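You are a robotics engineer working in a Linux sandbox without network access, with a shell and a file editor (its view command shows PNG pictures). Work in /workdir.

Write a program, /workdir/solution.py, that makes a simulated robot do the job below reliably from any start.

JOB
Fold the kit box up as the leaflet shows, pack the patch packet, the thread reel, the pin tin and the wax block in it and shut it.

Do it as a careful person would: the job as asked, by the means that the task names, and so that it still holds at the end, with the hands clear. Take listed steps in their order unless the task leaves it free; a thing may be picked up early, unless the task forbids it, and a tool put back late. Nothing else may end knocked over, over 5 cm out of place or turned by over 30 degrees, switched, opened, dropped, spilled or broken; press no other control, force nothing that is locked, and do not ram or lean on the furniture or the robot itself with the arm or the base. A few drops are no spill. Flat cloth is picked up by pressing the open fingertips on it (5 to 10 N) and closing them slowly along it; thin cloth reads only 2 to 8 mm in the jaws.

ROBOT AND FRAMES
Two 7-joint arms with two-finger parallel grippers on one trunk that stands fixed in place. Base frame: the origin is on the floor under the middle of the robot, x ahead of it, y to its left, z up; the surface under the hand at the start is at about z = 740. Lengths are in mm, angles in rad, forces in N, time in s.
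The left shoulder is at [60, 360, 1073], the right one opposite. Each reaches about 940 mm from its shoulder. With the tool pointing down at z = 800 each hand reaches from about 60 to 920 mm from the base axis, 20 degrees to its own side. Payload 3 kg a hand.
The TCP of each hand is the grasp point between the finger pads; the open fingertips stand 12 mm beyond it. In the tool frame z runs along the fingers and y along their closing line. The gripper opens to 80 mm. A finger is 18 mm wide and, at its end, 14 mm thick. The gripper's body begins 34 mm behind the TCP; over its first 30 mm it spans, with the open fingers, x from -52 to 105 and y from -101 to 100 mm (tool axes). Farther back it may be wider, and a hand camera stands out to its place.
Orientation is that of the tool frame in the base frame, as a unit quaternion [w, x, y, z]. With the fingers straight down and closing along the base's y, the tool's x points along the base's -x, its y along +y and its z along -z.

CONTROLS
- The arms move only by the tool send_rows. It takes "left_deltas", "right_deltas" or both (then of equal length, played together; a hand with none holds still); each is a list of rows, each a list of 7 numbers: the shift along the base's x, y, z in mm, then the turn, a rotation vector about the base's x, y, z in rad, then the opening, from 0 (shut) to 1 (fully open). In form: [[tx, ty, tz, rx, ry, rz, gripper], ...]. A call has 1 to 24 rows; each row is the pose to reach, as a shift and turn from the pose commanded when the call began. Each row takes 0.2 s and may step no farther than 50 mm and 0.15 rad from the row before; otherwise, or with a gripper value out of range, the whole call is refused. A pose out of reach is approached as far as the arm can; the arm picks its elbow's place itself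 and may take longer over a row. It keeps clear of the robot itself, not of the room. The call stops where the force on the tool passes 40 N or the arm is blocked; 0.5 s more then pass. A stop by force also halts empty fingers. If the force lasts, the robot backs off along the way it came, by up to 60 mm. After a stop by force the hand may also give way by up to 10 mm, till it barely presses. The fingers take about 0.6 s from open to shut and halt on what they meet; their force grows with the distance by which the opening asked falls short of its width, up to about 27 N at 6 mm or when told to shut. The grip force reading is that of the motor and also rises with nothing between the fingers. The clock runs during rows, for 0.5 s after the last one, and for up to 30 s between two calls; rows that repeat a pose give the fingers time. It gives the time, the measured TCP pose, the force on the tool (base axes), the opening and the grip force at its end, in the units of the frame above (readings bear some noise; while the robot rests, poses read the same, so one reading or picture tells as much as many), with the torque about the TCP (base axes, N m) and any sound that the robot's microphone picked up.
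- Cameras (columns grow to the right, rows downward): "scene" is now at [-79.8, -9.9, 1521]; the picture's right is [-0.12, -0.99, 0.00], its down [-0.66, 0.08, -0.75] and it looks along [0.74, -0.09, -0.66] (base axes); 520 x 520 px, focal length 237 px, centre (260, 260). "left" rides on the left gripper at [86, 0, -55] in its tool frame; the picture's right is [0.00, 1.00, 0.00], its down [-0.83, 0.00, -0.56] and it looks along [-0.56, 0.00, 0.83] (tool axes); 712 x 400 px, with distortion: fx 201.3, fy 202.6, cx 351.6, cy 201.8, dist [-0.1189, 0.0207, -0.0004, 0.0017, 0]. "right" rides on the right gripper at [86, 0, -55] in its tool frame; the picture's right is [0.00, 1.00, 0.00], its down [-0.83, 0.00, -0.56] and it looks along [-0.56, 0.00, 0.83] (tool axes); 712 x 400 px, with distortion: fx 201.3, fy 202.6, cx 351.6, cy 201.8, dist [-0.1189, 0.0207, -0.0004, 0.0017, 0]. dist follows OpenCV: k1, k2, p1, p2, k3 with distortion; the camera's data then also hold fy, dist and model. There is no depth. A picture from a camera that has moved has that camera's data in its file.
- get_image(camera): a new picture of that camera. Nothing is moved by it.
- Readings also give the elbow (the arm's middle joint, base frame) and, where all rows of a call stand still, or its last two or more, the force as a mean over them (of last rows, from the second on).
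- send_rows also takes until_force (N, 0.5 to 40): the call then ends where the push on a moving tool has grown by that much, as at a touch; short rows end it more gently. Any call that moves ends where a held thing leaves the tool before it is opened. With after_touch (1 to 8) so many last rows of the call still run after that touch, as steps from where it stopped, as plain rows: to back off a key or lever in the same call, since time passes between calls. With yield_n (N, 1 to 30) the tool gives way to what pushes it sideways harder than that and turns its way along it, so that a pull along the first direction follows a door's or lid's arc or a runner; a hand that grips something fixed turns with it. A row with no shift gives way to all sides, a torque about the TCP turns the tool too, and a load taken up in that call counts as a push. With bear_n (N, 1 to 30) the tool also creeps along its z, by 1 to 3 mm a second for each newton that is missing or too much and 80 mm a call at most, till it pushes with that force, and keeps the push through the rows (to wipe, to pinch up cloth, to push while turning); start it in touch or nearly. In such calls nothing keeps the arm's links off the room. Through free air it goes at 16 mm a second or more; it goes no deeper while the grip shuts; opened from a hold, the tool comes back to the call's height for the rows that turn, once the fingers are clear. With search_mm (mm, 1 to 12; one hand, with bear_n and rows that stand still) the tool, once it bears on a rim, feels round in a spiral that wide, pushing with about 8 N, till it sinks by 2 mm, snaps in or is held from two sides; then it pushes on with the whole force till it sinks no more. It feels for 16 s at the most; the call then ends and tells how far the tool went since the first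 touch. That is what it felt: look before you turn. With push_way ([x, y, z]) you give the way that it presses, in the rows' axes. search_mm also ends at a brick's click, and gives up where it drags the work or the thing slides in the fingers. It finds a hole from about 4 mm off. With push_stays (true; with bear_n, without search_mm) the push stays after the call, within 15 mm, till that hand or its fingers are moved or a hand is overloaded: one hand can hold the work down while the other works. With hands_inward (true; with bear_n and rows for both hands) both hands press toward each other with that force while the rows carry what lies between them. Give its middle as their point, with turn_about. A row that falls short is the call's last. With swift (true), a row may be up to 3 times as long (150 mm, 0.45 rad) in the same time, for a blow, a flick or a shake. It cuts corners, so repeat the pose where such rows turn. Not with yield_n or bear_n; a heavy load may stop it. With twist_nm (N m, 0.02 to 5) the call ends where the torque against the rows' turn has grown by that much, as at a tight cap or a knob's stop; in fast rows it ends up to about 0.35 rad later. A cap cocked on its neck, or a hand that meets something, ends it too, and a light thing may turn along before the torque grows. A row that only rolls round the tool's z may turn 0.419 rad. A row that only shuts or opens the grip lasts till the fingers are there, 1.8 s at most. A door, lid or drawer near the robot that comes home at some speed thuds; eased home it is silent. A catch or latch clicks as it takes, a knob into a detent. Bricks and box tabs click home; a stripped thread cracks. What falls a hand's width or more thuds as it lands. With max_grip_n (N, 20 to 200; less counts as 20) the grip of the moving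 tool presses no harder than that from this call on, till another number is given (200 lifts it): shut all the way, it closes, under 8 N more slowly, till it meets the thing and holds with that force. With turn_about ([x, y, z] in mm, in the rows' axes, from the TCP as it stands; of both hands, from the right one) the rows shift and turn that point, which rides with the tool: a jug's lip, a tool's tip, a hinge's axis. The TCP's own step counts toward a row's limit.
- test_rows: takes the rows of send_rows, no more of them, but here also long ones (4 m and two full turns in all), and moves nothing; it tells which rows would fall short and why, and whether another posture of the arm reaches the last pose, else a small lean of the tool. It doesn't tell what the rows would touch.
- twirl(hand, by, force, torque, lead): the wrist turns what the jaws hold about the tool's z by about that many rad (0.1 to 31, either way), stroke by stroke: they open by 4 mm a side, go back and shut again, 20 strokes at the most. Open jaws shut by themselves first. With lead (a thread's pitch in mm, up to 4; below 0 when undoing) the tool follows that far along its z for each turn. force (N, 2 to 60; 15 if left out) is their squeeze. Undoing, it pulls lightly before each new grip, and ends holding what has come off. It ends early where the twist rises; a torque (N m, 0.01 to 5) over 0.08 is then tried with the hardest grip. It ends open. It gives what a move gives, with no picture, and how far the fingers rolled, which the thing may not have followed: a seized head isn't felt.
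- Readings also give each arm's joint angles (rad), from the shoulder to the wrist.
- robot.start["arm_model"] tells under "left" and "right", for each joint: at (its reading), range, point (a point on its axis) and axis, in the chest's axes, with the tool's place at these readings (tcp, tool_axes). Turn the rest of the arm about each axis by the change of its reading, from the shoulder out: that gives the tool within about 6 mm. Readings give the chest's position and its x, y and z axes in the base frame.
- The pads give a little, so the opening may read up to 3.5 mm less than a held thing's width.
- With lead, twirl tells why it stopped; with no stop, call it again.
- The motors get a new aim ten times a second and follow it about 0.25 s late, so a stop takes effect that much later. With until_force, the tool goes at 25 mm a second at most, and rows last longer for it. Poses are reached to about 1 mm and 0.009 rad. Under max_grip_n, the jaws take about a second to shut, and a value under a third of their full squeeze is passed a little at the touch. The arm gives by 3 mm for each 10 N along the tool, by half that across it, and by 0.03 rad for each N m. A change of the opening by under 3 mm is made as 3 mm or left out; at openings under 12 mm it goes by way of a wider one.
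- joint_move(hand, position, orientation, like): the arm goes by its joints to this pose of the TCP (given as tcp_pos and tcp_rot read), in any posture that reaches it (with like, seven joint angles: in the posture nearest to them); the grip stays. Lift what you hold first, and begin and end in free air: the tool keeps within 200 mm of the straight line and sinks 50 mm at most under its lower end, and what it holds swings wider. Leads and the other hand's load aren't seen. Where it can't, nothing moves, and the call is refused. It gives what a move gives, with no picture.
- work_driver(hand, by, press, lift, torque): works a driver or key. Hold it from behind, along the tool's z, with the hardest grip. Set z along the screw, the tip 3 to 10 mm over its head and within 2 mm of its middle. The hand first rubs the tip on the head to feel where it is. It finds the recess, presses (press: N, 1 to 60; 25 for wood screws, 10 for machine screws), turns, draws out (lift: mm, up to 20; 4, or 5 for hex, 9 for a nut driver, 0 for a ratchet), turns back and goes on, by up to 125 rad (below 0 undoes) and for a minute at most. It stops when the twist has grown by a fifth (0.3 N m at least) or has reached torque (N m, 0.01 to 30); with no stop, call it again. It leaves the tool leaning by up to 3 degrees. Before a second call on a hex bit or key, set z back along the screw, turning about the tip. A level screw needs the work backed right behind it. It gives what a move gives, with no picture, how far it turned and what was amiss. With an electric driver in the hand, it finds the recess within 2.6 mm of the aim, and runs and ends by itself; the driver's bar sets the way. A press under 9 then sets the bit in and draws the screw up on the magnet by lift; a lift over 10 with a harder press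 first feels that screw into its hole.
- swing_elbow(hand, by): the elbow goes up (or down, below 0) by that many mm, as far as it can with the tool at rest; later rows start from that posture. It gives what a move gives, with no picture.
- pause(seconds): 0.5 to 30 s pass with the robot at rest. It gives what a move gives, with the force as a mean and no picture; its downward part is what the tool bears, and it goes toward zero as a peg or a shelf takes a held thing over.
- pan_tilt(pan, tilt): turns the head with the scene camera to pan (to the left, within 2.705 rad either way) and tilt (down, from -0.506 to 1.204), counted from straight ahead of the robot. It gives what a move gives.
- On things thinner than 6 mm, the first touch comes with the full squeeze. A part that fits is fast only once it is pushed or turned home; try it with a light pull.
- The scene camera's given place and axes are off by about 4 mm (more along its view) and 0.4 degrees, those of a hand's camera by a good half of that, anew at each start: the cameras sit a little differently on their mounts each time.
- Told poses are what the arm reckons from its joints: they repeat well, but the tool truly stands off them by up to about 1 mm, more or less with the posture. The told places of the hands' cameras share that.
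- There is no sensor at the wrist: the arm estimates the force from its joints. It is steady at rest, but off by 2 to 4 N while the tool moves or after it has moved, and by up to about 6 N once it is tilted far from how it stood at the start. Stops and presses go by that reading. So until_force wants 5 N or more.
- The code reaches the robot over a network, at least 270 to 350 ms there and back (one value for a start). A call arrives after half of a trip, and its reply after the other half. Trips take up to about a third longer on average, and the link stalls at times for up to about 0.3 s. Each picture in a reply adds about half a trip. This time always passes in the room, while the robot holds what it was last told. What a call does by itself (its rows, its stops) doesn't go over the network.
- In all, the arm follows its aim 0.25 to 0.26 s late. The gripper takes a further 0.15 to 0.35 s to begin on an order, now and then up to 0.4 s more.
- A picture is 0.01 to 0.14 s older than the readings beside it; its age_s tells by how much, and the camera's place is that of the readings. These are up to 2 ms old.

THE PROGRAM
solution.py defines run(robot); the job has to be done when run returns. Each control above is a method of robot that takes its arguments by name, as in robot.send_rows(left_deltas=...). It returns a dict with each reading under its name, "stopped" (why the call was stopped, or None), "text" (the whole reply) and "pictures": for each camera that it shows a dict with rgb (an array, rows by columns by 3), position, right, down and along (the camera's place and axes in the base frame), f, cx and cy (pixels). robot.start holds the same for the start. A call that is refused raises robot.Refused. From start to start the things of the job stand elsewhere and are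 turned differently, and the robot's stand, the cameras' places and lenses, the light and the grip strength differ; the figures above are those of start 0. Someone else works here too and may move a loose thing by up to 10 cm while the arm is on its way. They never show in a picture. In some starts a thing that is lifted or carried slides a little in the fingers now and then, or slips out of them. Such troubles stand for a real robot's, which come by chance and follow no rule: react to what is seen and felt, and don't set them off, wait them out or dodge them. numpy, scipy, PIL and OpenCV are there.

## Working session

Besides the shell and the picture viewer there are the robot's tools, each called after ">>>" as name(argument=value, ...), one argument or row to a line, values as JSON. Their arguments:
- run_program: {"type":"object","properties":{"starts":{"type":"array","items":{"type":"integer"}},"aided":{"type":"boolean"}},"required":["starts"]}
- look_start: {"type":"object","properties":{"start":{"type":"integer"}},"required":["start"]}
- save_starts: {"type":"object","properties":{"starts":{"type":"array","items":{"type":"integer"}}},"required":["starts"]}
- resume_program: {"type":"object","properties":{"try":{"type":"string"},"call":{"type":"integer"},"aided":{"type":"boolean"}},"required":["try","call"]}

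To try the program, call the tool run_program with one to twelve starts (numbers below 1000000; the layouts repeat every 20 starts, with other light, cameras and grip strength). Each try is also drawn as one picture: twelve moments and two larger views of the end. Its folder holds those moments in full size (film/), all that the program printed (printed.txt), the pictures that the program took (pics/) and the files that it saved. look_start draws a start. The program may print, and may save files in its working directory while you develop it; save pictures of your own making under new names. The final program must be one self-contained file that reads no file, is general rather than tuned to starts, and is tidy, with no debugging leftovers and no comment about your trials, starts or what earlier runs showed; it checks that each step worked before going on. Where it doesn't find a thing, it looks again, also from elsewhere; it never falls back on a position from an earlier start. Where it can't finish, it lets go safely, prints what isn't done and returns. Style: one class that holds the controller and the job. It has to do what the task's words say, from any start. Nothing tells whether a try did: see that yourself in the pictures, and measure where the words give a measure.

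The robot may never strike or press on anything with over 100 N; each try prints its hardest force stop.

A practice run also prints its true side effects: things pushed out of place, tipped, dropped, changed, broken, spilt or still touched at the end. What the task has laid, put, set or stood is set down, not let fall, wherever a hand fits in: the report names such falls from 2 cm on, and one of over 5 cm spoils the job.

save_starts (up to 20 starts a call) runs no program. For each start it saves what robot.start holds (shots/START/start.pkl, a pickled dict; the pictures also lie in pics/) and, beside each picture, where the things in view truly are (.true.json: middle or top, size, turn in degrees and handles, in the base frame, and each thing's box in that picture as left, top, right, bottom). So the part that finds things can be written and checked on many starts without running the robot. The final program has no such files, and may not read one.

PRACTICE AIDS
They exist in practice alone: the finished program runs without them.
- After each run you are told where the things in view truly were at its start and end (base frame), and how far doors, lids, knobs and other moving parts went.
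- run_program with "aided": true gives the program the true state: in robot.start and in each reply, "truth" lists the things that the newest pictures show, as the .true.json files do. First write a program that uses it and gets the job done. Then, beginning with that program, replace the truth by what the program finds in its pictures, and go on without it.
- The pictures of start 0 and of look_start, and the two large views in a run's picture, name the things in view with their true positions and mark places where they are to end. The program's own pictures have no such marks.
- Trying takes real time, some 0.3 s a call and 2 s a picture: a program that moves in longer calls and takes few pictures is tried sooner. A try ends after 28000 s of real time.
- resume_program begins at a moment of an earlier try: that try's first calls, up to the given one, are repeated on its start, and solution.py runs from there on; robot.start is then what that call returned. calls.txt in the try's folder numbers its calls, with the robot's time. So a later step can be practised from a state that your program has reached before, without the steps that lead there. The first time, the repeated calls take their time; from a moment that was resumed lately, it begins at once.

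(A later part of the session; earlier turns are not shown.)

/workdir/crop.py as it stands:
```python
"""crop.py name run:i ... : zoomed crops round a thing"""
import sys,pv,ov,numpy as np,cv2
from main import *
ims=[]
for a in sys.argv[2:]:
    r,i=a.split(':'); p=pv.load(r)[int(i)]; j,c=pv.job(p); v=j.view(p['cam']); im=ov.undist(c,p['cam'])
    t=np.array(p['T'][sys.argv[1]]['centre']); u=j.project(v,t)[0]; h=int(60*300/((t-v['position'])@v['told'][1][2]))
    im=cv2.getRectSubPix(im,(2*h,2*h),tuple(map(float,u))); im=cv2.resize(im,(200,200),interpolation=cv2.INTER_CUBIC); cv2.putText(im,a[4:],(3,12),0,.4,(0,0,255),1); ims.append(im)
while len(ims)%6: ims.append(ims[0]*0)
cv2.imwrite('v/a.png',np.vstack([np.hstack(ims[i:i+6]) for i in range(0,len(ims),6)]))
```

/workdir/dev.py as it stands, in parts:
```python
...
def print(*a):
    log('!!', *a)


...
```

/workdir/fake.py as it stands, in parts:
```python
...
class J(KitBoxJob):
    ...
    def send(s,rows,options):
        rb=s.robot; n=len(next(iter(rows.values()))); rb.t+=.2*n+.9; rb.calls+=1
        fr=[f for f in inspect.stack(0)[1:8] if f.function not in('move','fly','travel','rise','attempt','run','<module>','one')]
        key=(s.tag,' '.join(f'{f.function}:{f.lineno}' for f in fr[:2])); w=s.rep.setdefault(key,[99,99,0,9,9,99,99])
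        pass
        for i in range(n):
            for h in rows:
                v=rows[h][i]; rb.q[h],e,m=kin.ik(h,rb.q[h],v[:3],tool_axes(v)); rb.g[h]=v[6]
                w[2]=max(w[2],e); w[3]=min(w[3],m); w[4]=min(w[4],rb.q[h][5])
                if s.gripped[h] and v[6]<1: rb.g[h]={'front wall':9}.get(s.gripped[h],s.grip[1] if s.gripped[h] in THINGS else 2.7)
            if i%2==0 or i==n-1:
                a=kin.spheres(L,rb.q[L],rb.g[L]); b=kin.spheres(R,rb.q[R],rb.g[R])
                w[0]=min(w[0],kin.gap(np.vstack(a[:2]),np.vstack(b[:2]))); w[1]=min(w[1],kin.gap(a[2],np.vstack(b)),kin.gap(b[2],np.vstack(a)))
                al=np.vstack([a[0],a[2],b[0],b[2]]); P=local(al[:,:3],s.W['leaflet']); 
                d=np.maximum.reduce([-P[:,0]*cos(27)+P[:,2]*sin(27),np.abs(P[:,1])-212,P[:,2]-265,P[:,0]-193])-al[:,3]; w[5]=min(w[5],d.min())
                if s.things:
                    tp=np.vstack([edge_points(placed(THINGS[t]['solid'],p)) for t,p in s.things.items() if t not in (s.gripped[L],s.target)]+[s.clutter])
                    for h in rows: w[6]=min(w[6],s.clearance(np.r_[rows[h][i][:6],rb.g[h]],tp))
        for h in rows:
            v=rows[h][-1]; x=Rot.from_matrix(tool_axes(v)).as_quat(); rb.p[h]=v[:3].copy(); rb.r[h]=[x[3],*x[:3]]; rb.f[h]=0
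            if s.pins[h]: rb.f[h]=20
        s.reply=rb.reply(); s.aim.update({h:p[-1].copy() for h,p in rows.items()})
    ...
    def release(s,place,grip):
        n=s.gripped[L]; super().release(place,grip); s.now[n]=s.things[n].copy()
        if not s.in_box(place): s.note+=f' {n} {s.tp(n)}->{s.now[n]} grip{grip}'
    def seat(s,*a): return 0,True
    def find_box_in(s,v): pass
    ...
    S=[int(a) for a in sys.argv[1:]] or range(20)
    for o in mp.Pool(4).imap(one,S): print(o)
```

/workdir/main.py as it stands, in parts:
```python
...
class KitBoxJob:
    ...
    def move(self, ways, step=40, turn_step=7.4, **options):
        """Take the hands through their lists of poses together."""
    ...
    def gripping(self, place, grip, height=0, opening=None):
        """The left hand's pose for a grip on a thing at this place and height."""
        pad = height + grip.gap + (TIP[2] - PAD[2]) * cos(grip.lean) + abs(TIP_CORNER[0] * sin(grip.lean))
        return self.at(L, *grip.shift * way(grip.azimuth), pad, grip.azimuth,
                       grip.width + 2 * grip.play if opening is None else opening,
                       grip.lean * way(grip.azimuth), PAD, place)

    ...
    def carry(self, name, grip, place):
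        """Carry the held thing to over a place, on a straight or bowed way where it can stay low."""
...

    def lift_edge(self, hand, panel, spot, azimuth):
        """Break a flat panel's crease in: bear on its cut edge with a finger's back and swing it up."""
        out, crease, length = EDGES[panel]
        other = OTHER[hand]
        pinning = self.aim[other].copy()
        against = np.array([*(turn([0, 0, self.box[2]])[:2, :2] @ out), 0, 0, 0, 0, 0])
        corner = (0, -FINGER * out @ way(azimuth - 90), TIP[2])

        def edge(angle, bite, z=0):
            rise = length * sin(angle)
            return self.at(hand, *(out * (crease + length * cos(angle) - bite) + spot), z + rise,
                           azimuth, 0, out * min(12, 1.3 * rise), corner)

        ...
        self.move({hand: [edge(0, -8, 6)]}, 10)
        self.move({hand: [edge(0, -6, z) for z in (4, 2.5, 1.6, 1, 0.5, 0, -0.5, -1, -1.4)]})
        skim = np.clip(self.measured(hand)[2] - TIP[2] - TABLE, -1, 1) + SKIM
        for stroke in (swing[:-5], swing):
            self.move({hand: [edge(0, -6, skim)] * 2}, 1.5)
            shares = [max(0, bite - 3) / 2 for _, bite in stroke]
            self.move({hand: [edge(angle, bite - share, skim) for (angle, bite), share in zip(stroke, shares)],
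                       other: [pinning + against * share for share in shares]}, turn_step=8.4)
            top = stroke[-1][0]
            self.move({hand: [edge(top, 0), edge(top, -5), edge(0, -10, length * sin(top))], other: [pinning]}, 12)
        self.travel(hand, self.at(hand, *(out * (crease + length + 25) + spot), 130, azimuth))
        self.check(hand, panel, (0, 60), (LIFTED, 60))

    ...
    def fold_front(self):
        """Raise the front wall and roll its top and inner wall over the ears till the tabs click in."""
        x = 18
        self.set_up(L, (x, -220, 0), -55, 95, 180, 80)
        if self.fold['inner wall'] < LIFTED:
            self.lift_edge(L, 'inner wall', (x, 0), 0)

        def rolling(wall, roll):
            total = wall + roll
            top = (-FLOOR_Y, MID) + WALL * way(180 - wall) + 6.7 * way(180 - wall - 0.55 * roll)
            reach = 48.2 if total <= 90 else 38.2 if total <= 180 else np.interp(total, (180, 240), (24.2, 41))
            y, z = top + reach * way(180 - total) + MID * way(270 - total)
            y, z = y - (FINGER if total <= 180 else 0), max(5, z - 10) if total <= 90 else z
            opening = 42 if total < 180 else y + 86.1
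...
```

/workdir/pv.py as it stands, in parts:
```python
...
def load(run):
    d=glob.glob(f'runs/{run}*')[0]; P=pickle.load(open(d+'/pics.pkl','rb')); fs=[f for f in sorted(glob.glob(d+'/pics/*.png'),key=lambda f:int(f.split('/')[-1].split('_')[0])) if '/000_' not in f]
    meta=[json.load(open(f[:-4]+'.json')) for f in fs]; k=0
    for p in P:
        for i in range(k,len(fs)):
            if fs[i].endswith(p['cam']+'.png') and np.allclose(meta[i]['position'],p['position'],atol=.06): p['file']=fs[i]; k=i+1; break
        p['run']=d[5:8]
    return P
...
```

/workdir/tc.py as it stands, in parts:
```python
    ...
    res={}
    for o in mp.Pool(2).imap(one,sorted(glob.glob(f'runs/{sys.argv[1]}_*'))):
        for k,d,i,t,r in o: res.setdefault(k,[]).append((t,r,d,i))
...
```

```bash
cd /workdir && cp main.py old/main_v9.py && time python3 fake.py 2>&1 | cut -c1-260 | head -120
```

```text
== 0 t=1313 calls=633  patch packet [ 681.   34. -129.]->[720.  60. -39.] gripGrip(azimuth=180, width=46, lean=0, play=9, shift=0, gap=2) thread reel [564.  45.  -8.]->[660. 180.  -8.] gripGrip(azimuth=120, width=40, lean=0, play=9, shift=0, gap=2) pin tin [50
   fold_front  [fold_front:1278 worker:125] hands 9.1
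   fold_front  [fold_front:1279] hands 9
   fold_front  [lock_tabs:1158 fold_front:1280] hands 9.1
   clear_table  [rest:360 survey:762] hands 11
   fold_back_wall  [stand_lid:1189 fold_back_wall:1337] q6 0.048
   shut  [stand_lid:1189 shut:1354] q6 0.03
   shut  [shut:1357 worker:125] q6 -0.0062
== 1 t=1287 calls=618  patch packet [643. 196. -51.]->[660. 200. -51.] gripGrip(azimuth=180, width=46, lean=0, play=9, shift=0, gap=2) thread reel [ 534.  -10. -151.]->[ 740.   80. -151.] gripGrip(azimuth=260, width=40, lean=0, play=9, shift=0, gap=2) pin tin 
   fold_side left [lift_edge:1051 fold_side:1221] arms -3.4
   fold_side left [lift_edge:1054 fold_side:1221] arms -3.3
   fold_side left [lift_edge:1056 fold_side:1221] arms -8.9
   fold_ear left -1 [swing_ear:1121 fold_ear:1234] lim 0.037
   fold_ear left -1 [swing_ear:1122 fold_ear:1234] lim 0.025
   fold_ear left -1 [swing_ear:1123 fold_ear:1234] lim 0.025
   fold_ear right -1 [swing_ear:1123 fold_ear:1234] lim 0.079
   fold_ear right -1 [swing_ear:1124 fold_ear:1234] lim 0.079
   fold_front  [fold_front:1278 worker:125] hands 9.1
   fold_front  [fold_front:1279] hands 9
   fold_front  [lock_tabs:1158 fold_front:1280] hands 9.1
   clear_table  [rest:360 survey:762] hands 11
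   fold_back_wall  [stand_lid:1189 fold_back_wall:1337] q6 0.048
   shut  [stand_lid:1189 shut:1354] q6 0.03
   shut  [shut:1357 worker:125] q6 -0.0062
== 2 t=1266 calls=607  pin tin [732. -21.  77.]->[740.  20.  77.] gripGrip(azimuth=0, width=36, lean=0, play=9, shift=0, gap=2) thread reel [ 736.  159. -106.]->[ 740.  180. -106.] gripGrip(azimuth=220, width=40, lean=0, play=9, shift=0, gap=2) patch packet [8
   fold_front  [fold_front:1278 worker:125] hands 9.1
   fold_front  [fold_front:1279] hands 9
   fold_front  [lock_tabs:1158 fold_front:1280] hands 9.1
   clear_table  [rest:360 survey:762] hands 11
   fold_back_wall  [stand_lid:1189 fold_back_wall:1337] q6 0.048
   shut  [stand_lid:1189 shut:1354] q6 0.03
   shut  [shut:1357 worker:125] q6 -0.0062
== 3 t=1276 calls=609  thread reel [441.  36.   9.]->[440. 220.   9.] gripGrip(azimuth=80, width=40, lean=0, play=9, shift=0, gap=2) wax block [ 631.  133. -120.]->[ 660.  200. -120.] gripGrip(azimuth=270, width=36, lean=0, play=9, shift=0, gap=2) pin tin [842
   fold_front  [fold_front:1278 worker:125] hands 9.1
   fold_front  [fold_front:1279] hands 9
   fold_front  [lock_tabs:1158 fold_front:1280] hands 9.1
   clear_table  [rest:360 survey:762] hands 11
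   fold_back_wall  [stand_lid:1189 fold_back_wall:1337] q6 0.048
   shut  [stand_lid:1189 shut:1354] q6 0.03
   shut  [shut:1357 worker:125] q6 -0.0062
== 4 t=1266 calls=608  patch packet [548. 143. 126.]->[540. 240. 186.] gripGrip(azimuth=0, width=46, lean=0, play=9, shift=0, gap=2) thread reel [423.  37. -85.]->[420. 220.   5.] gripGrip(azimuth=180, width=40, lean=0, play=9, shift=0, gap=2) pin tin [803.  7
   turn_box  [lift_edge:1056 turn_box:1200] q6 -0.28
   turn_box  [lift_edge:1059 turn_box:1200] q6 -0.24
   fold_front  [fold_front:1278 worker:125] hands 9.1
   fold_front  [fold_front:1279] hands 9
   fold_front  [lock_tabs:1158 fold_front:1280] hands 9.1
   clear_table  [rest:360 survey:762] hands 11
   fold_back_wall  [stand_lid:1189 fold_back_wall:1337] q6 0.048
   shut  [stand_lid:1189 shut:1354] q6 0.03
   shut  [shut:1357 worker:125] q6 -0.0062
== 5 t=1242 calls=593  thread reel [542. 154. 151.]->[540. 220. 151.] gripGrip(azimuth=320, width=40, lean=0, play=9, shift=0, gap=2) pin tin [869. 196.  60.]->[740. 240. 120.] gripGrip(azimuth=90, width=58, lean=28, play=9, shift=0, gap=2)
   turn_box  [lift_edge:1056 turn_box:1200] q6 0.036
   fold_front  [fold_front:1278 worker:125] hands 9.1
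   fold_front  [fold_front:1279] hands 9
   fold_front  [lock_tabs:1158 fold_front:1280] hands 9.1
   clear_table  [rest:360 survey:762] hands 11
   fold_back_wall  [stand_lid:1189 fold_back_wall:1337] q6 0.048
   shut  [stand_lid:1189 shut:1354] q6 0.03
   shut  [shut:1357 worker:125] q6 -0.0062
== 6 t=1244 calls=594  pin tin [583.  79.  34.]->[700.  80.  34.] gripGrip(azimuth=0, width=36, lean=0, play=9, shift=0, gap=2) wax block [483.  57. 143.]->[480. 220. 143.] gripGrip(azimuth=330, width=36, lean=0, play=9, shift=0, gap=2)
   turn_box  [lift_edge:1056 turn_box:1200] q6 -0.33
   turn_box  [lift_edge:1059 turn_box:1200] q6 -0.28
   fold_front  [fold_front:1278 worker:125] hands 9.1
   fold_front  [fold_front:1279] hands 9
   fold_front  [lock_tabs:1158 fold_front:1280] hands 9.1
   clear_table  [rest:360 survey:762] hands 11
   fold_back_wall  [stand_lid:1189 fold_back_wall:1337] q6 0.048
   shut  [stand_lid:1189 shut:1354] q6 0.03
   shut  [shut:1357 worker:125] q6 -0.0062
== 7 t=1239 calls=594  thread reel [605.  13. -72.]->[540. 220. -72.] gripGrip(azimuth=220, width=40, lean=0, play=9, shift=0, gap=2) pin tin [690.   5. -85.]->[780. 200. -55.] gripGrip(azimuth=180, width=36, lean=0, play=9, shift=0, gap=2)
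   fold_front  [fold_front:1278 worker:125] hands 9.1
   fold_front  [fold_front:1279] hands 9
   fold_front  [lock_tabs:1158 fold_front:1280] hands 9.1
   clear_table  [rest:360 survey:762] hands 11
   fold_back_wall  [stand_lid:1189 fold_back_wall:1337] q6 0.048
   shut  [stand_lid:1189 shut:1354] q6 0.03
   shut  [shut:1357 worker:125] q6 -0.0062
== 8 t=1288 calls=620  patch packet [744.  -2.  -5.]->[740.  40. -35.] gripGrip(azimuth=180, width=46, lean=0, play=9, shift=0, gap=2) thread reel [619.  37.  60.]->[700. 160.  60.] gripGrip(azimuth=0, width=40, lean=0, play=9, shift=0, gap=2) pin tin [532.  3
   turn_box  [lift_edge:1054 turn_box:1200] lim 0.045
   turn_box  [lift_edge:1056 turn_box:1200] lim 0.0009
   turn_box  [lift_edge:1059 turn_box:1200] lim 0.0063
   turn_box  [lift_edge:1060 turn_box:1200] lim 0.043
   turn_box  [set_up:397 turn_box:1201] lim 0.055
   turn_box  [push_over:1079 turn_box:1202] lim 0.028
   turn_box  [push_over:1081 turn_box:1202] lim 0.026
   turn_box  [push_over:1085 turn_box:1202] lim 0.031
   turn_box  [push_over:1087 turn_box:1202] lim 0.046
   turn_box  [turn_box:1208] lim 0.028
   turn_box  [turn_box:1210 worker:125] lim 0.027
   turn_box  [set_jaws:366 turn_box:1211] lim 0.027
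   turn_box  [slide_box:1097 turn_box:1214] lim 0.027
   fold_side left [lift_edge:1056 fold_side:1221] arms -8.2
   fold_side right [push_over:1081 fold_side:1224] lim 0.067
   fold_side right [push_over:1085 fold_side:1224] lim 0.067
   fold_ear left -1 [swing_ear:1121 fold_ear:1234] lim 0.027
   fold_ear left -1 [swing_ear:1122 fold_ear:1234] lim 0.018
   fold_ear left -1 [swing_ear:1123 fold_ear:1234] lim 0.018
   fold_ear right -1 [swing_ear:1123 fold_ear:1234] lim 0.049
   fold_ear right -1 [swing_ear:1124 fold_ear:1234] lim 0.049
   fold_front  [fold_front:1278 worker:125] hands 9.1
   fold_front  [fold_front:1279] hands 9
   fold_front  [lock_tabs:1158 fold_front:1280] hands 9.1
   clear_table  [rest:360 survey:762] hands 11
   fold_ear right 1 [swing_ear:1122 fold_ear:1234] lim 0.039
   fold_ear right 1 [swing_ear:1123 fold_ear:1234] lim 0.04
   fold_back_wall  [stand_lid:1189 fold_back_wall:1337] q6 0.048
   shut  [stand_lid:1189 shut:1354] q6 0.03
   shut  [shut:1357 worker:125] q6 -0.0062
== 9 t=1213 calls=579  thread reel [530. 175. -63.]->[520. 220. -63.] gripGrip(azimuth=180, width=40, lean=0, play=9, shift=0, gap=2)
   turn_box  [lift_edge:1056 turn_box:1200] q6 0.027
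   fold_side left [lift_edge:1051 fold_side:1221] arms -4.4
   fold_side left [lift_edge:1054 fold_side:1221] arms -4.4
   fold_side left [lift_edge:1056 fold_side:1221] arms -10
   fold_ear left -1 [swing_ear:1121 fold_ear:1234] lim 0.06
   fold_ear left -1 [swing_ear:1122 fold_ear:1234] lim 0.042
   fold_ear left -1 [swing_ear:1123 fold_ear:1234] lim 0.042
   fold_front  [fold_front:1278 worker:125] hands 9.1
   fold_front  [fold_front:1279] hands 9
   fold_front  [lock_tabs:1158 fold_front:1280] hands 9.1
   clear_table  [rest:360 survey:762] hands 11
real	2m8.611s
user	4m11.161s
sys	0m1.348s
```

```bash
cd /workdir && diff <(sed -n '/def lift_edge/,/def push_over/p' old/main_v8.py) <(sed -n '/def lift_edge/,/def push_over/p' main.py); python3 lf.py 064 2>&1 | tail -20 | cut -c1-200; cat lf.py | head -30
```

```text
17c17
<             (42, 10), (48, 8), (54, 6)]
---
>             (42, 10), (48, 8), (54, 6), (60, 4)]
22c22
<         for stroke in (swing[:-4], swing):
---
>         for stroke in (swing[:-5], swing):
start20 RS F12 29/9/58/26 | LS F8 31/10/58/26 | IW F15 33/5/53/18 | IW F1 34/20/42/18 | LLW F13 28/8/55/24 | RLW F11 24/6/50/22 | LF F15 31/11/62/29 | presses 44
start21 RS F14 28/8/57/26 | LS F8 31/10/59/27 | IW F17 34/5/55/19 | LLW F11 25/7/52/23 | RLW F10 24/7/50/22 | LF F15 30/10/62/29 | presses 14
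start23 RS F11 28/8/57/26 | LS F10 32/11/59/27 | IW F15 34/6/55/19 | LLW F10 26/7/54/24 | RLW F13 25/7/53/24 | LF F13 31/10/62/29 | presses 13
start24 RS F11 30/9/56/25 | LS F10 32/10/59/27 | IW F14 33/5/55/19 | LLW F10 28/8/54/24 | RLW F13 26/7/53/24 | LF F13 31/11/63/29 | presses 42
start25 RS F12 29/9/55/25 | LS F10 31/10/60/27 | IW F16 34/6/52/18 | IW F1 33/19/41/18 | LLW F9 26/7/54/24 | RLW F12 24/6/52/23 | LF F16 30/10/59/27 | presses 14
start26 RS F15 30/9/56/25 | LS F8 31/10/58/26 | IW F16 34/6/55/19 | LLW F10 26/7/53/24 | RLW F15 26/8/53/24 | LF F15 30/10/62/29 | presses 22
start27 RS F13 30/9/59/27 | LS F9 31/10/58/26 | IW F16 33/4/56/20 | LLW F11 26/7/53/24 | RLW F13 26/8/52/23 | LF F13 30/10/61/28 | presses 13
start29 RS F12 29/9/56/25 | LS F11 32/10/60/27 | IW F15 33/5/53/18 | LLW F10 24/6/52/23 | RLW F14 27/8/53/24 | LF F18 31/11/63/30 | presses 22
start36 RS F16 30/10/58/26 | LS F9 32/10/60/27 | IW F14 33/5/54/18 | LLW F9 27/8/53/24 | RLW F16 27/8/54/24 | LF F14 30/10/59/27 | presses 15
start37 RS F15 30/10/58/26 | LS F9 32/11/59/27 | IW F16 34/5/56/20 | LLW F9 28/8/54/24 | RLW F15 26/8/53/24 | LF F15 31/10/60/28 | presses 22
start39 RS F14 29/9/58/26 | LS F9 32/11/58/26 | IW F16 34/5/54/18 | LLW F12 28/8/55/25 | RLW F13 26/7/52/23 | LF F14 31/10/62/29 | presses 13
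start8 RS F12 30/10/60/27 | LS F8 32/11/58/26 | IW F15 34/6/52/17 | IW F1 31/19/40/18 | LLW F9 26/7/51/23 | RLW F13 26/8/54/24 | LF F13 32/11/61/28 | presses 23
import pickle,sys,glob,re,numpy as np
for d in sorted(glob.glob(f'runs/{sys.argv[1]}*')):
    S=pickle.load(open(d+'/sends.pkl','rb')); M={l.split()[0]:l for l in open(d+'/moves.txt') if l.strip()}
    o=[];i=0
    lifts=[s for s in S if s['where'].startswith('lift_edge')]
    two=[k for k,s in enumerate(lifts) if len(s['hands'])==2]
    for k in range(0,len(two)-3,4):
        g=[lifts[j] for j in two[k:k+4]]; tag=g[0]['tag'].strip()
        names={'turn_box':['right side'],'fold_side left':['left side'],'fold_side right':['right side'],'fold_front':['wall top','inner wall'],'fold_wing left':['left lid wing'],'fold_wing right':['right lid wing'],'fold_flap':['lid flap']}[tag]
        a=[sum(s['now'].get('kit box '+n) or 0 for n in names) for s in g]
        F=[np.array(x.split(),float) for x in re.findall(r'F\[(.*?)\]',M[f"{g[0]['t']:.1f}"])]; F=min(F,key=lambda f:f[2])
        o.append(''.join(w[0] for w in names[-1].split()).upper()+f' F{np.hypot(*F[:2]):.0f} '+'/'.join(f'{x:.0f}' for x in a))
    n=sum(s['where'].startswith('press:') for s in S)
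    print(d[9:],' | '.join(o),'| presses',n)
```

```bash
cd /workdir && python3 - <<'P'
s=open('main.py').read()
s=s.replace("def lift_edge(self, hand, panel, spot, azimuth):","def lift_edge(self, hand, panel, spot, azimuth, last=54):")
s=s.replace("""        for stroke in (swing[:-5], swing):
            self.move({hand: [edge(0, -6, skim)] * 2}, 1.5)
""","""        for top in (30, last):
            self.move({hand: [edge(0, -6, skim)] * 2}, 1.5)
            stroke = [(angle, bite) for angle, bite in swing if angle <= top]
""")
s=s.replace("            top = stroke[-1][0]\n","")
s=s.replace("self.lift_edge(L, 'inner wall', (x, 0), 0)","self.lift_edge(L, 'inner wall', (x, 0), 0, last=60)")
open('main.py','w').write(s)
P
grep -n "lift_edge" main.py; python3 crop.py 'pin tin' 064_start23:101 064_start23:102 064_start23:103 064_start23:104 064_start23:105 064_start20:115 064_start20:116 064_start20:117 064_start20:118 064_start24:109 064_start24:113 064_start24:114 064_start24:115 064_start24:116 064_start24:117 064_start24:104 064_start24:105 064_start24:106; ./G 064_start23 | tail -12 | cut -c1-400
```

```text
1032:    def lift_edge(self, hand, panel, spot, azimuth, last=54):
1200:            self.lift_edge(hand, 'right side', (0, 45 * end), 90 * end)
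1221:            self.lift_edge(L, panel, (0, -45), 270)
1246:            self.lift_edge(L, 'inner wall', (x, 0), 0, last=60)
1299:            self.lift_edge(L, panel, (0, 200), 270)
1309:            self.lift_edge(R, 'lid flap', (-30, 0), 180)
#17 t=952 fold_back_wall ; p73 BW 41/41.4 ; p73 BW 41/41.4 ; [471 49 -178] LLW90 LS89 LBE91 LF71 LFE90 BW41 WT89 IW90 FW89
#18 t=1022 pack patch packet ; p79 seat -0.7 0.71 [-0.7 -0.4 9 ] 0 ; p80 seat -1.0 0.43 [-0.5 -0.4 8.9] 0 ; p81 seat -2.7 0.39 [-0.4 -0.7 8.9] 0 ; pat[-31.8 5.1 13 ] y89 t0
#19 t=1074 pack thread reel ; p88 seat 3.3 1.00 [-1.3 -0.6 4.9] 0 ; p89 seat 2.6 1.00 [-1.9 -0.5 5.3] 0 ; p90 seat 2.9 1.00 [-1.6 -0 5.1] 0 ; pat[-31.8 5.1 13 ] y89 t0 thr[35 55.8 17 ] y160 t0
#20 t=1119 pack pin tin ; p99 seat -0.1 0.96 [-1.7 0.2 8.7] 0 ; 1176.9 carry:886<stow:969 stopped in row 4 (left hand): the held thing left the tool;
!! pack pin tin: stopped in row 4 (left hand): the held thing left the tool ; p102 pin tin [756.9 81.4 82.2] [-6.1 0.4 0.2] ; p103 pin tin [756.9 81.4 82.2] [-6.1 0.4 0.2] NOT SEEN ; p105 pin tin [756.3 81 82.4] [-6.7 0 0.4] ; p107 pin tin [756.3 81 82.4] [-6.7 0 0.4] NOT SEEN ; p109 pin tin [756.7 81.2 79.5] [-6.3 0.2 -2.5] ; p111 pin tin [756.7 81.2 79.5] [-6.3 0.2 -2.5] NOT SEEN ; p113 pin tin 
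!! pack pin tin: the pin tin does not lie still ; p121 pin tin [756.9 81.3 79.6] [-6.1 0.3 -2.4] ; p122 pin tin [756.9 81.3 79.6] [-6.1 0.3 -2.4] NOT SEEN ; p124 pin tin [756.2 81.5 79.8] [-6.8 0.5 -2.2] ; p126 pin tin [756.2 81.5 79.8] [-6.8 0.5 -2.2] NOT SEEN ; p128 pin tin [756.2 81.3 80.1] [-6.8 0.3 -1.9] ; p130 pin tin [756.2 81.3 80.1] [-6.8 0.3 -1.9] NOT SEEN ; p132 pin tin [756.6 80.8 79.9
!! pack pin tin: the pin tin does not lie still ; p140 pin tin [756 81.7 83.5] [-7 0.7 1.5] ; p141 pin tin [756 81.7 83.5] [-7 0.7 1.5] NOT SEEN ; p143 pin tin [756.2 81.3 79.6] [-6.8 0.3 -2.4] ; p145 pin tin [756.2 81.3 79.6] [-6.8 0.3 -2.4] NOT SEEN ; p147 pin tin [756.9 80.9 79.2] [-6.1 -0.1 -2.8] ; p149 pin tin [756.9 80.9 79.2] [-6.1 -0.1 -2.8] NOT SEEN ; p151 pin tin [756.4 81.1 82.4] [-6.6 
!! pack pin tin: the pin tin does not lie still ; p159 pin tin [756.7 81 80.6] [-6.3 -0 -1.4] ; p160 pin tin [756.7 81 80.6] [-6.3 -0 -1.4] NOT SEEN ; p162 pin tin [756.8 81 83.1] [-6.2 -0 1.1] ; p164 pin tin [756.8 81 83.1] [-6.2 -0 1.1] NOT SEEN ; p166 pin tin [756.5 81.5 82.3] [-6.5 0.5 0.3] ; p168 pin tin [756.5 81.5 82.3] [-6.5 0.5 0.3] NOT SEEN ; p170 pin tin [756.1 81.6 82.7] [-6.9 0.6 0.7]
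!! pack pin tin: the pin tin does not lie still ; pat[-31.8 5.1 13 ] y89 t0 thr[35 55.8 17 ] y160 t0
#21 t=1511 rest right
#22 t=1512 rest left
!! Not done: pack the pin tin, pack the wax block, shut the lid
```

View /workdir/v/a.png

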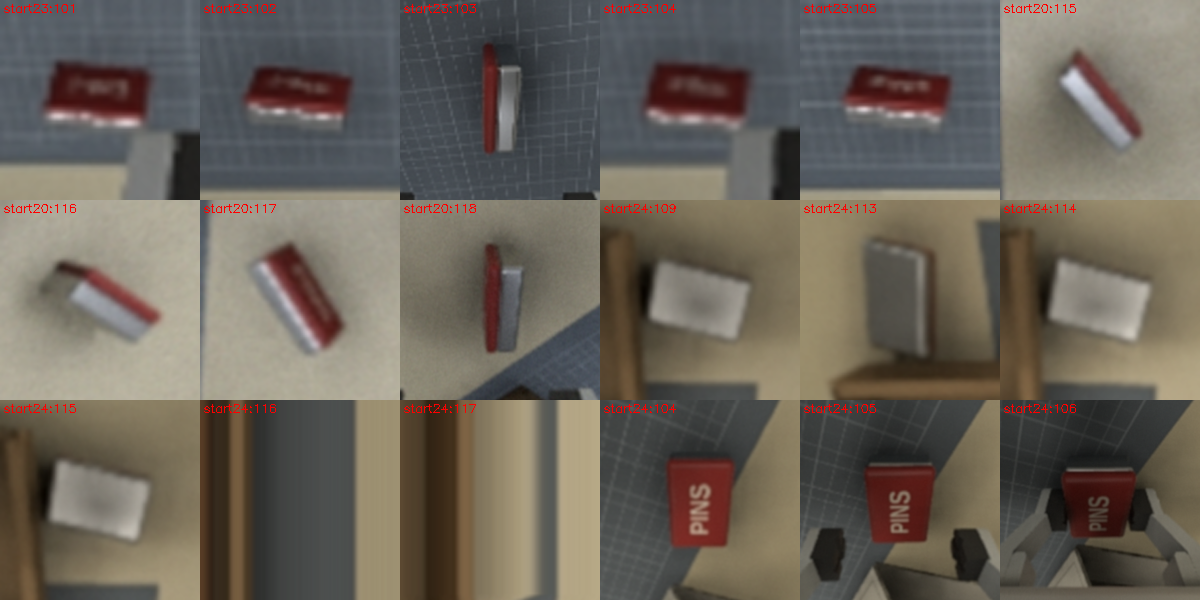

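```bash
cd /workdir && python3 - <<'P'
s=open('fake.py').read()
s=s.replace("""s.note+=f' {n} {s.tp(n)}->{s.now[n]} grip{grip}'""","""s.note+=f' {s.tag[:4]}:{n[:3]}{s.now[n]}'.replace('.','')+(f'l{grip.lean}' if grip.lean else '')+(f'g{grip.gap}' if grip.gap!=2 else '')+f'h{s.top:.0f}'""")
s=s.replace("""    def seat(s,*a)""","""    def carry(s,name,grip,place):
        s.top=0; s.carrying=True; z=s.gripping(place,grip)[2]; super().carry(name,grip,place); s.top-=z; s.carrying=False
        if inspect.stack(0)[1].function=='stow' and s.top>20: s.note+=f' stow:{name[:3]}h{s.top:.0f}'
    carrying=False
    def seat(s,*a)""")
s=s.replace("        pass\n        for i in range(n):","        if s.carrying: s.top=max([s.top]+[p[2] for p in rows[L]])\n        for i in range(n):")
s=s.replace("mp.Pool(4)","mp.Pool(2)")
open('fake.py','w').write(s)
P
python3 fake.py > v/fake.txt 2>&1; grep -E "==|pack|clear_table|rror" v/fake.txt | grep -v "rest:" | cut -c1-220
```

```text
== 0 t=1311 calls=633  clea:pat[720  60 -39]h14 clea:thr[660 180  -8]h33 clea:pin[500 220   0]h14 clea:wax[600 240 -99]h33 stow:path42 stow:thrh33 pack:pin[680 220  60]l-15h32 stow:pinh32
== 1 t=1285 calls=618  clea:pat[660 200 -51]h14 clea:thr[ 740   80 -151]h33 clea:pin[780 180 -70]h34 clea:wax[520 220  68]h14 stow:path32 stow:thrh32 stow:pinh32
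== 2 t=1264 calls=607  clea:pin[740  20  77]h14 pack:thr[ 740  180 -106]h32 pack:pat[780 260  -8]l28h42 stow:path42 stow:thrh32 stow:pinh32
== 3 t=1275 calls=609  clea:thr[440 220   9]h14 clea:wax[ 660  200 -120]h34 stow:path42 pack:pin[780  80 102]l-38h14 stow:pinh32
== 4 t=1264 calls=608  clea:pat[540 240 186]h14 clea:thr[420 220   5]h34 stow:path42 pack:pin[780 100 112]l15h136
== 5 t=1241 calls=593  clea:thr[540 220 151]h14 stow:path42 pack:pin[740 240 120]l28h146
== 6 t=1242 calls=594  clea:pin[700  80  34]h14 clea:wax[480 220 143]h17 stow:path32 stow:thrh33 stow:pinh32
== 7 t=1238 calls=594  clea:thr[540 220 -72]h33 clea:pin[780 200 -55]h34 stow:path42 stow:thrh32 stow:pinh32
== 8 t=1286 calls=620  clea:pat[740  40 -35]h17 clea:thr[700 160  60]h34 clea:pin[580 240 -78]h17 clea:wax[660 240 -97]h34 stow:path42 stow:thrh33 stow:pinh32
== 9 t=1212 calls=579  clea:thr[520 220 -63]h17 stow:path42
== 10 t=1243 calls=593  clea:thr[440 220 -60]h14 clea:wax[560 220 -26]h34 stow:path42
== 11 t=1185 calls=563  stow:path42 stow:pinh32
   shut  [shut:1357 worker:125] q6 -0.0066The box is packed and shut.
The box is packed and shut.
The box is packed and shut.
The box is packed and shut.
The box is packed and shut.
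The box is packed and shut.
The box is packed and shut.
The box is packed and shut.
The box is packed and shut.
The box is packed and shut.
The box is packed and shut.
The box is packed and shut.
The box is packed and shut.
The box is packed and shut.
The box is packed and shut.
The box is packed and shut.
The box is packed and shut.
The box is packed and shut.
The box is packed and shut.
The box is packed and shut.
== 12 t=1261 calls=605  clea:thr[ 440  220 -137]h14 clea:pin[660 200 -84]h34 clea:wax[520 220 120]h42 stow:path42 stow:thrh32 stow:pinh32
== 13 t=1256 calls=605  clea:thr[700  60 -34]h14 clea:pin[640 220 -53]h14 clea:wax[540 220 155]h17 stow:path42 stow:thrh33 stow:pinh32
== 14 t=1303 calls=623  clea:pat[700  80 134]h14 clea:pin[580 220 177]h14 clea:wax[680 240   1]l-28h42 stow:path42 stow:thrh33 pack:pin[680 140 237]h32 stow:pinh32
== 15 t=1182 calls=562  stow:path42
== 16 t=1242 calls=594  clea:pat[660 200 109]h33 clea:pin[ 440  240 -134]h14 stow:path33 stow:thrh33 stow:pinh32
== 17 t=1265 calls=597  clea:thr[660 180 -86]h32 stow:path42 stow:thrh32 pack:pin[760 180  71]l-46h229
== 18 t=1211 calls=579  clea:thr[440 220 -73]h14 stow:path42 stow:pinh32
== 19 t=1258 calls=606  clea:thr[ 700   80 -122]h34 clea:pin[580 240 110]h17 clea:wax[420 220  99]h17 stow:path42 stow:thrh33 stow:pinh32
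```

```bash
cd /workdir && python3 crop.py 'thread reel' 064_start23:84 064_start23:85 064_start23:86 064_start23:87 064_start23:88 064_start23:89 064_start20:7 064_start20:8 064_start24:7 064_start24:8 064_start36:7 064_start36:8; python3 -c "
import pv
p=pv.load('064_start23')[103]
for n in ('thread reel','pin tin','wax block','patch packet'): print(p['T'][n])
p=pv.load('064_start24')[113]; print(p['T']['pin tin'])
"
```

```text
{'name': 'thread reel', 'centre': [438.0, -8.0, 757.0], 'size': [40.0, 40.0, 28.0], 'yaw': -18.0, 'tilt': 0, 'foot_top_z': [743.0, 771.0]}
{'name': 'pin tin', 'centre': [763.0, 81.0, 758.0], 'size': [58.0, 36.0, 19.0], 'yaw': 82.0, 'tilt': 88, 'foot_top_z': [740.0, 776.0]}
{'name': 'wax block', 'centre': [662.0, 199.0, 749.0], 'size': [36.0, 42.0, 18.0], 'yaw': -120.0, 'tilt': 0, 'foot_top_z': [740.0, 758.0]}
{'name': 'patch packet', 'centre': [503.0, 45.0, 753.0], 'size': [125.0, 46.0, 20.0], 'yaw': -89.0, 'tilt': 0, 'foot_top_z': [743.0, 763.0]}
{'name': 'pin tin', 'centre': [419.0, 165.0, 749.0], 'size': [58.0, 36.0, 19.0], 'yaw': 78.0, 'tilt': 180, 'foot_top_z': [740.0, 759.0]}
```

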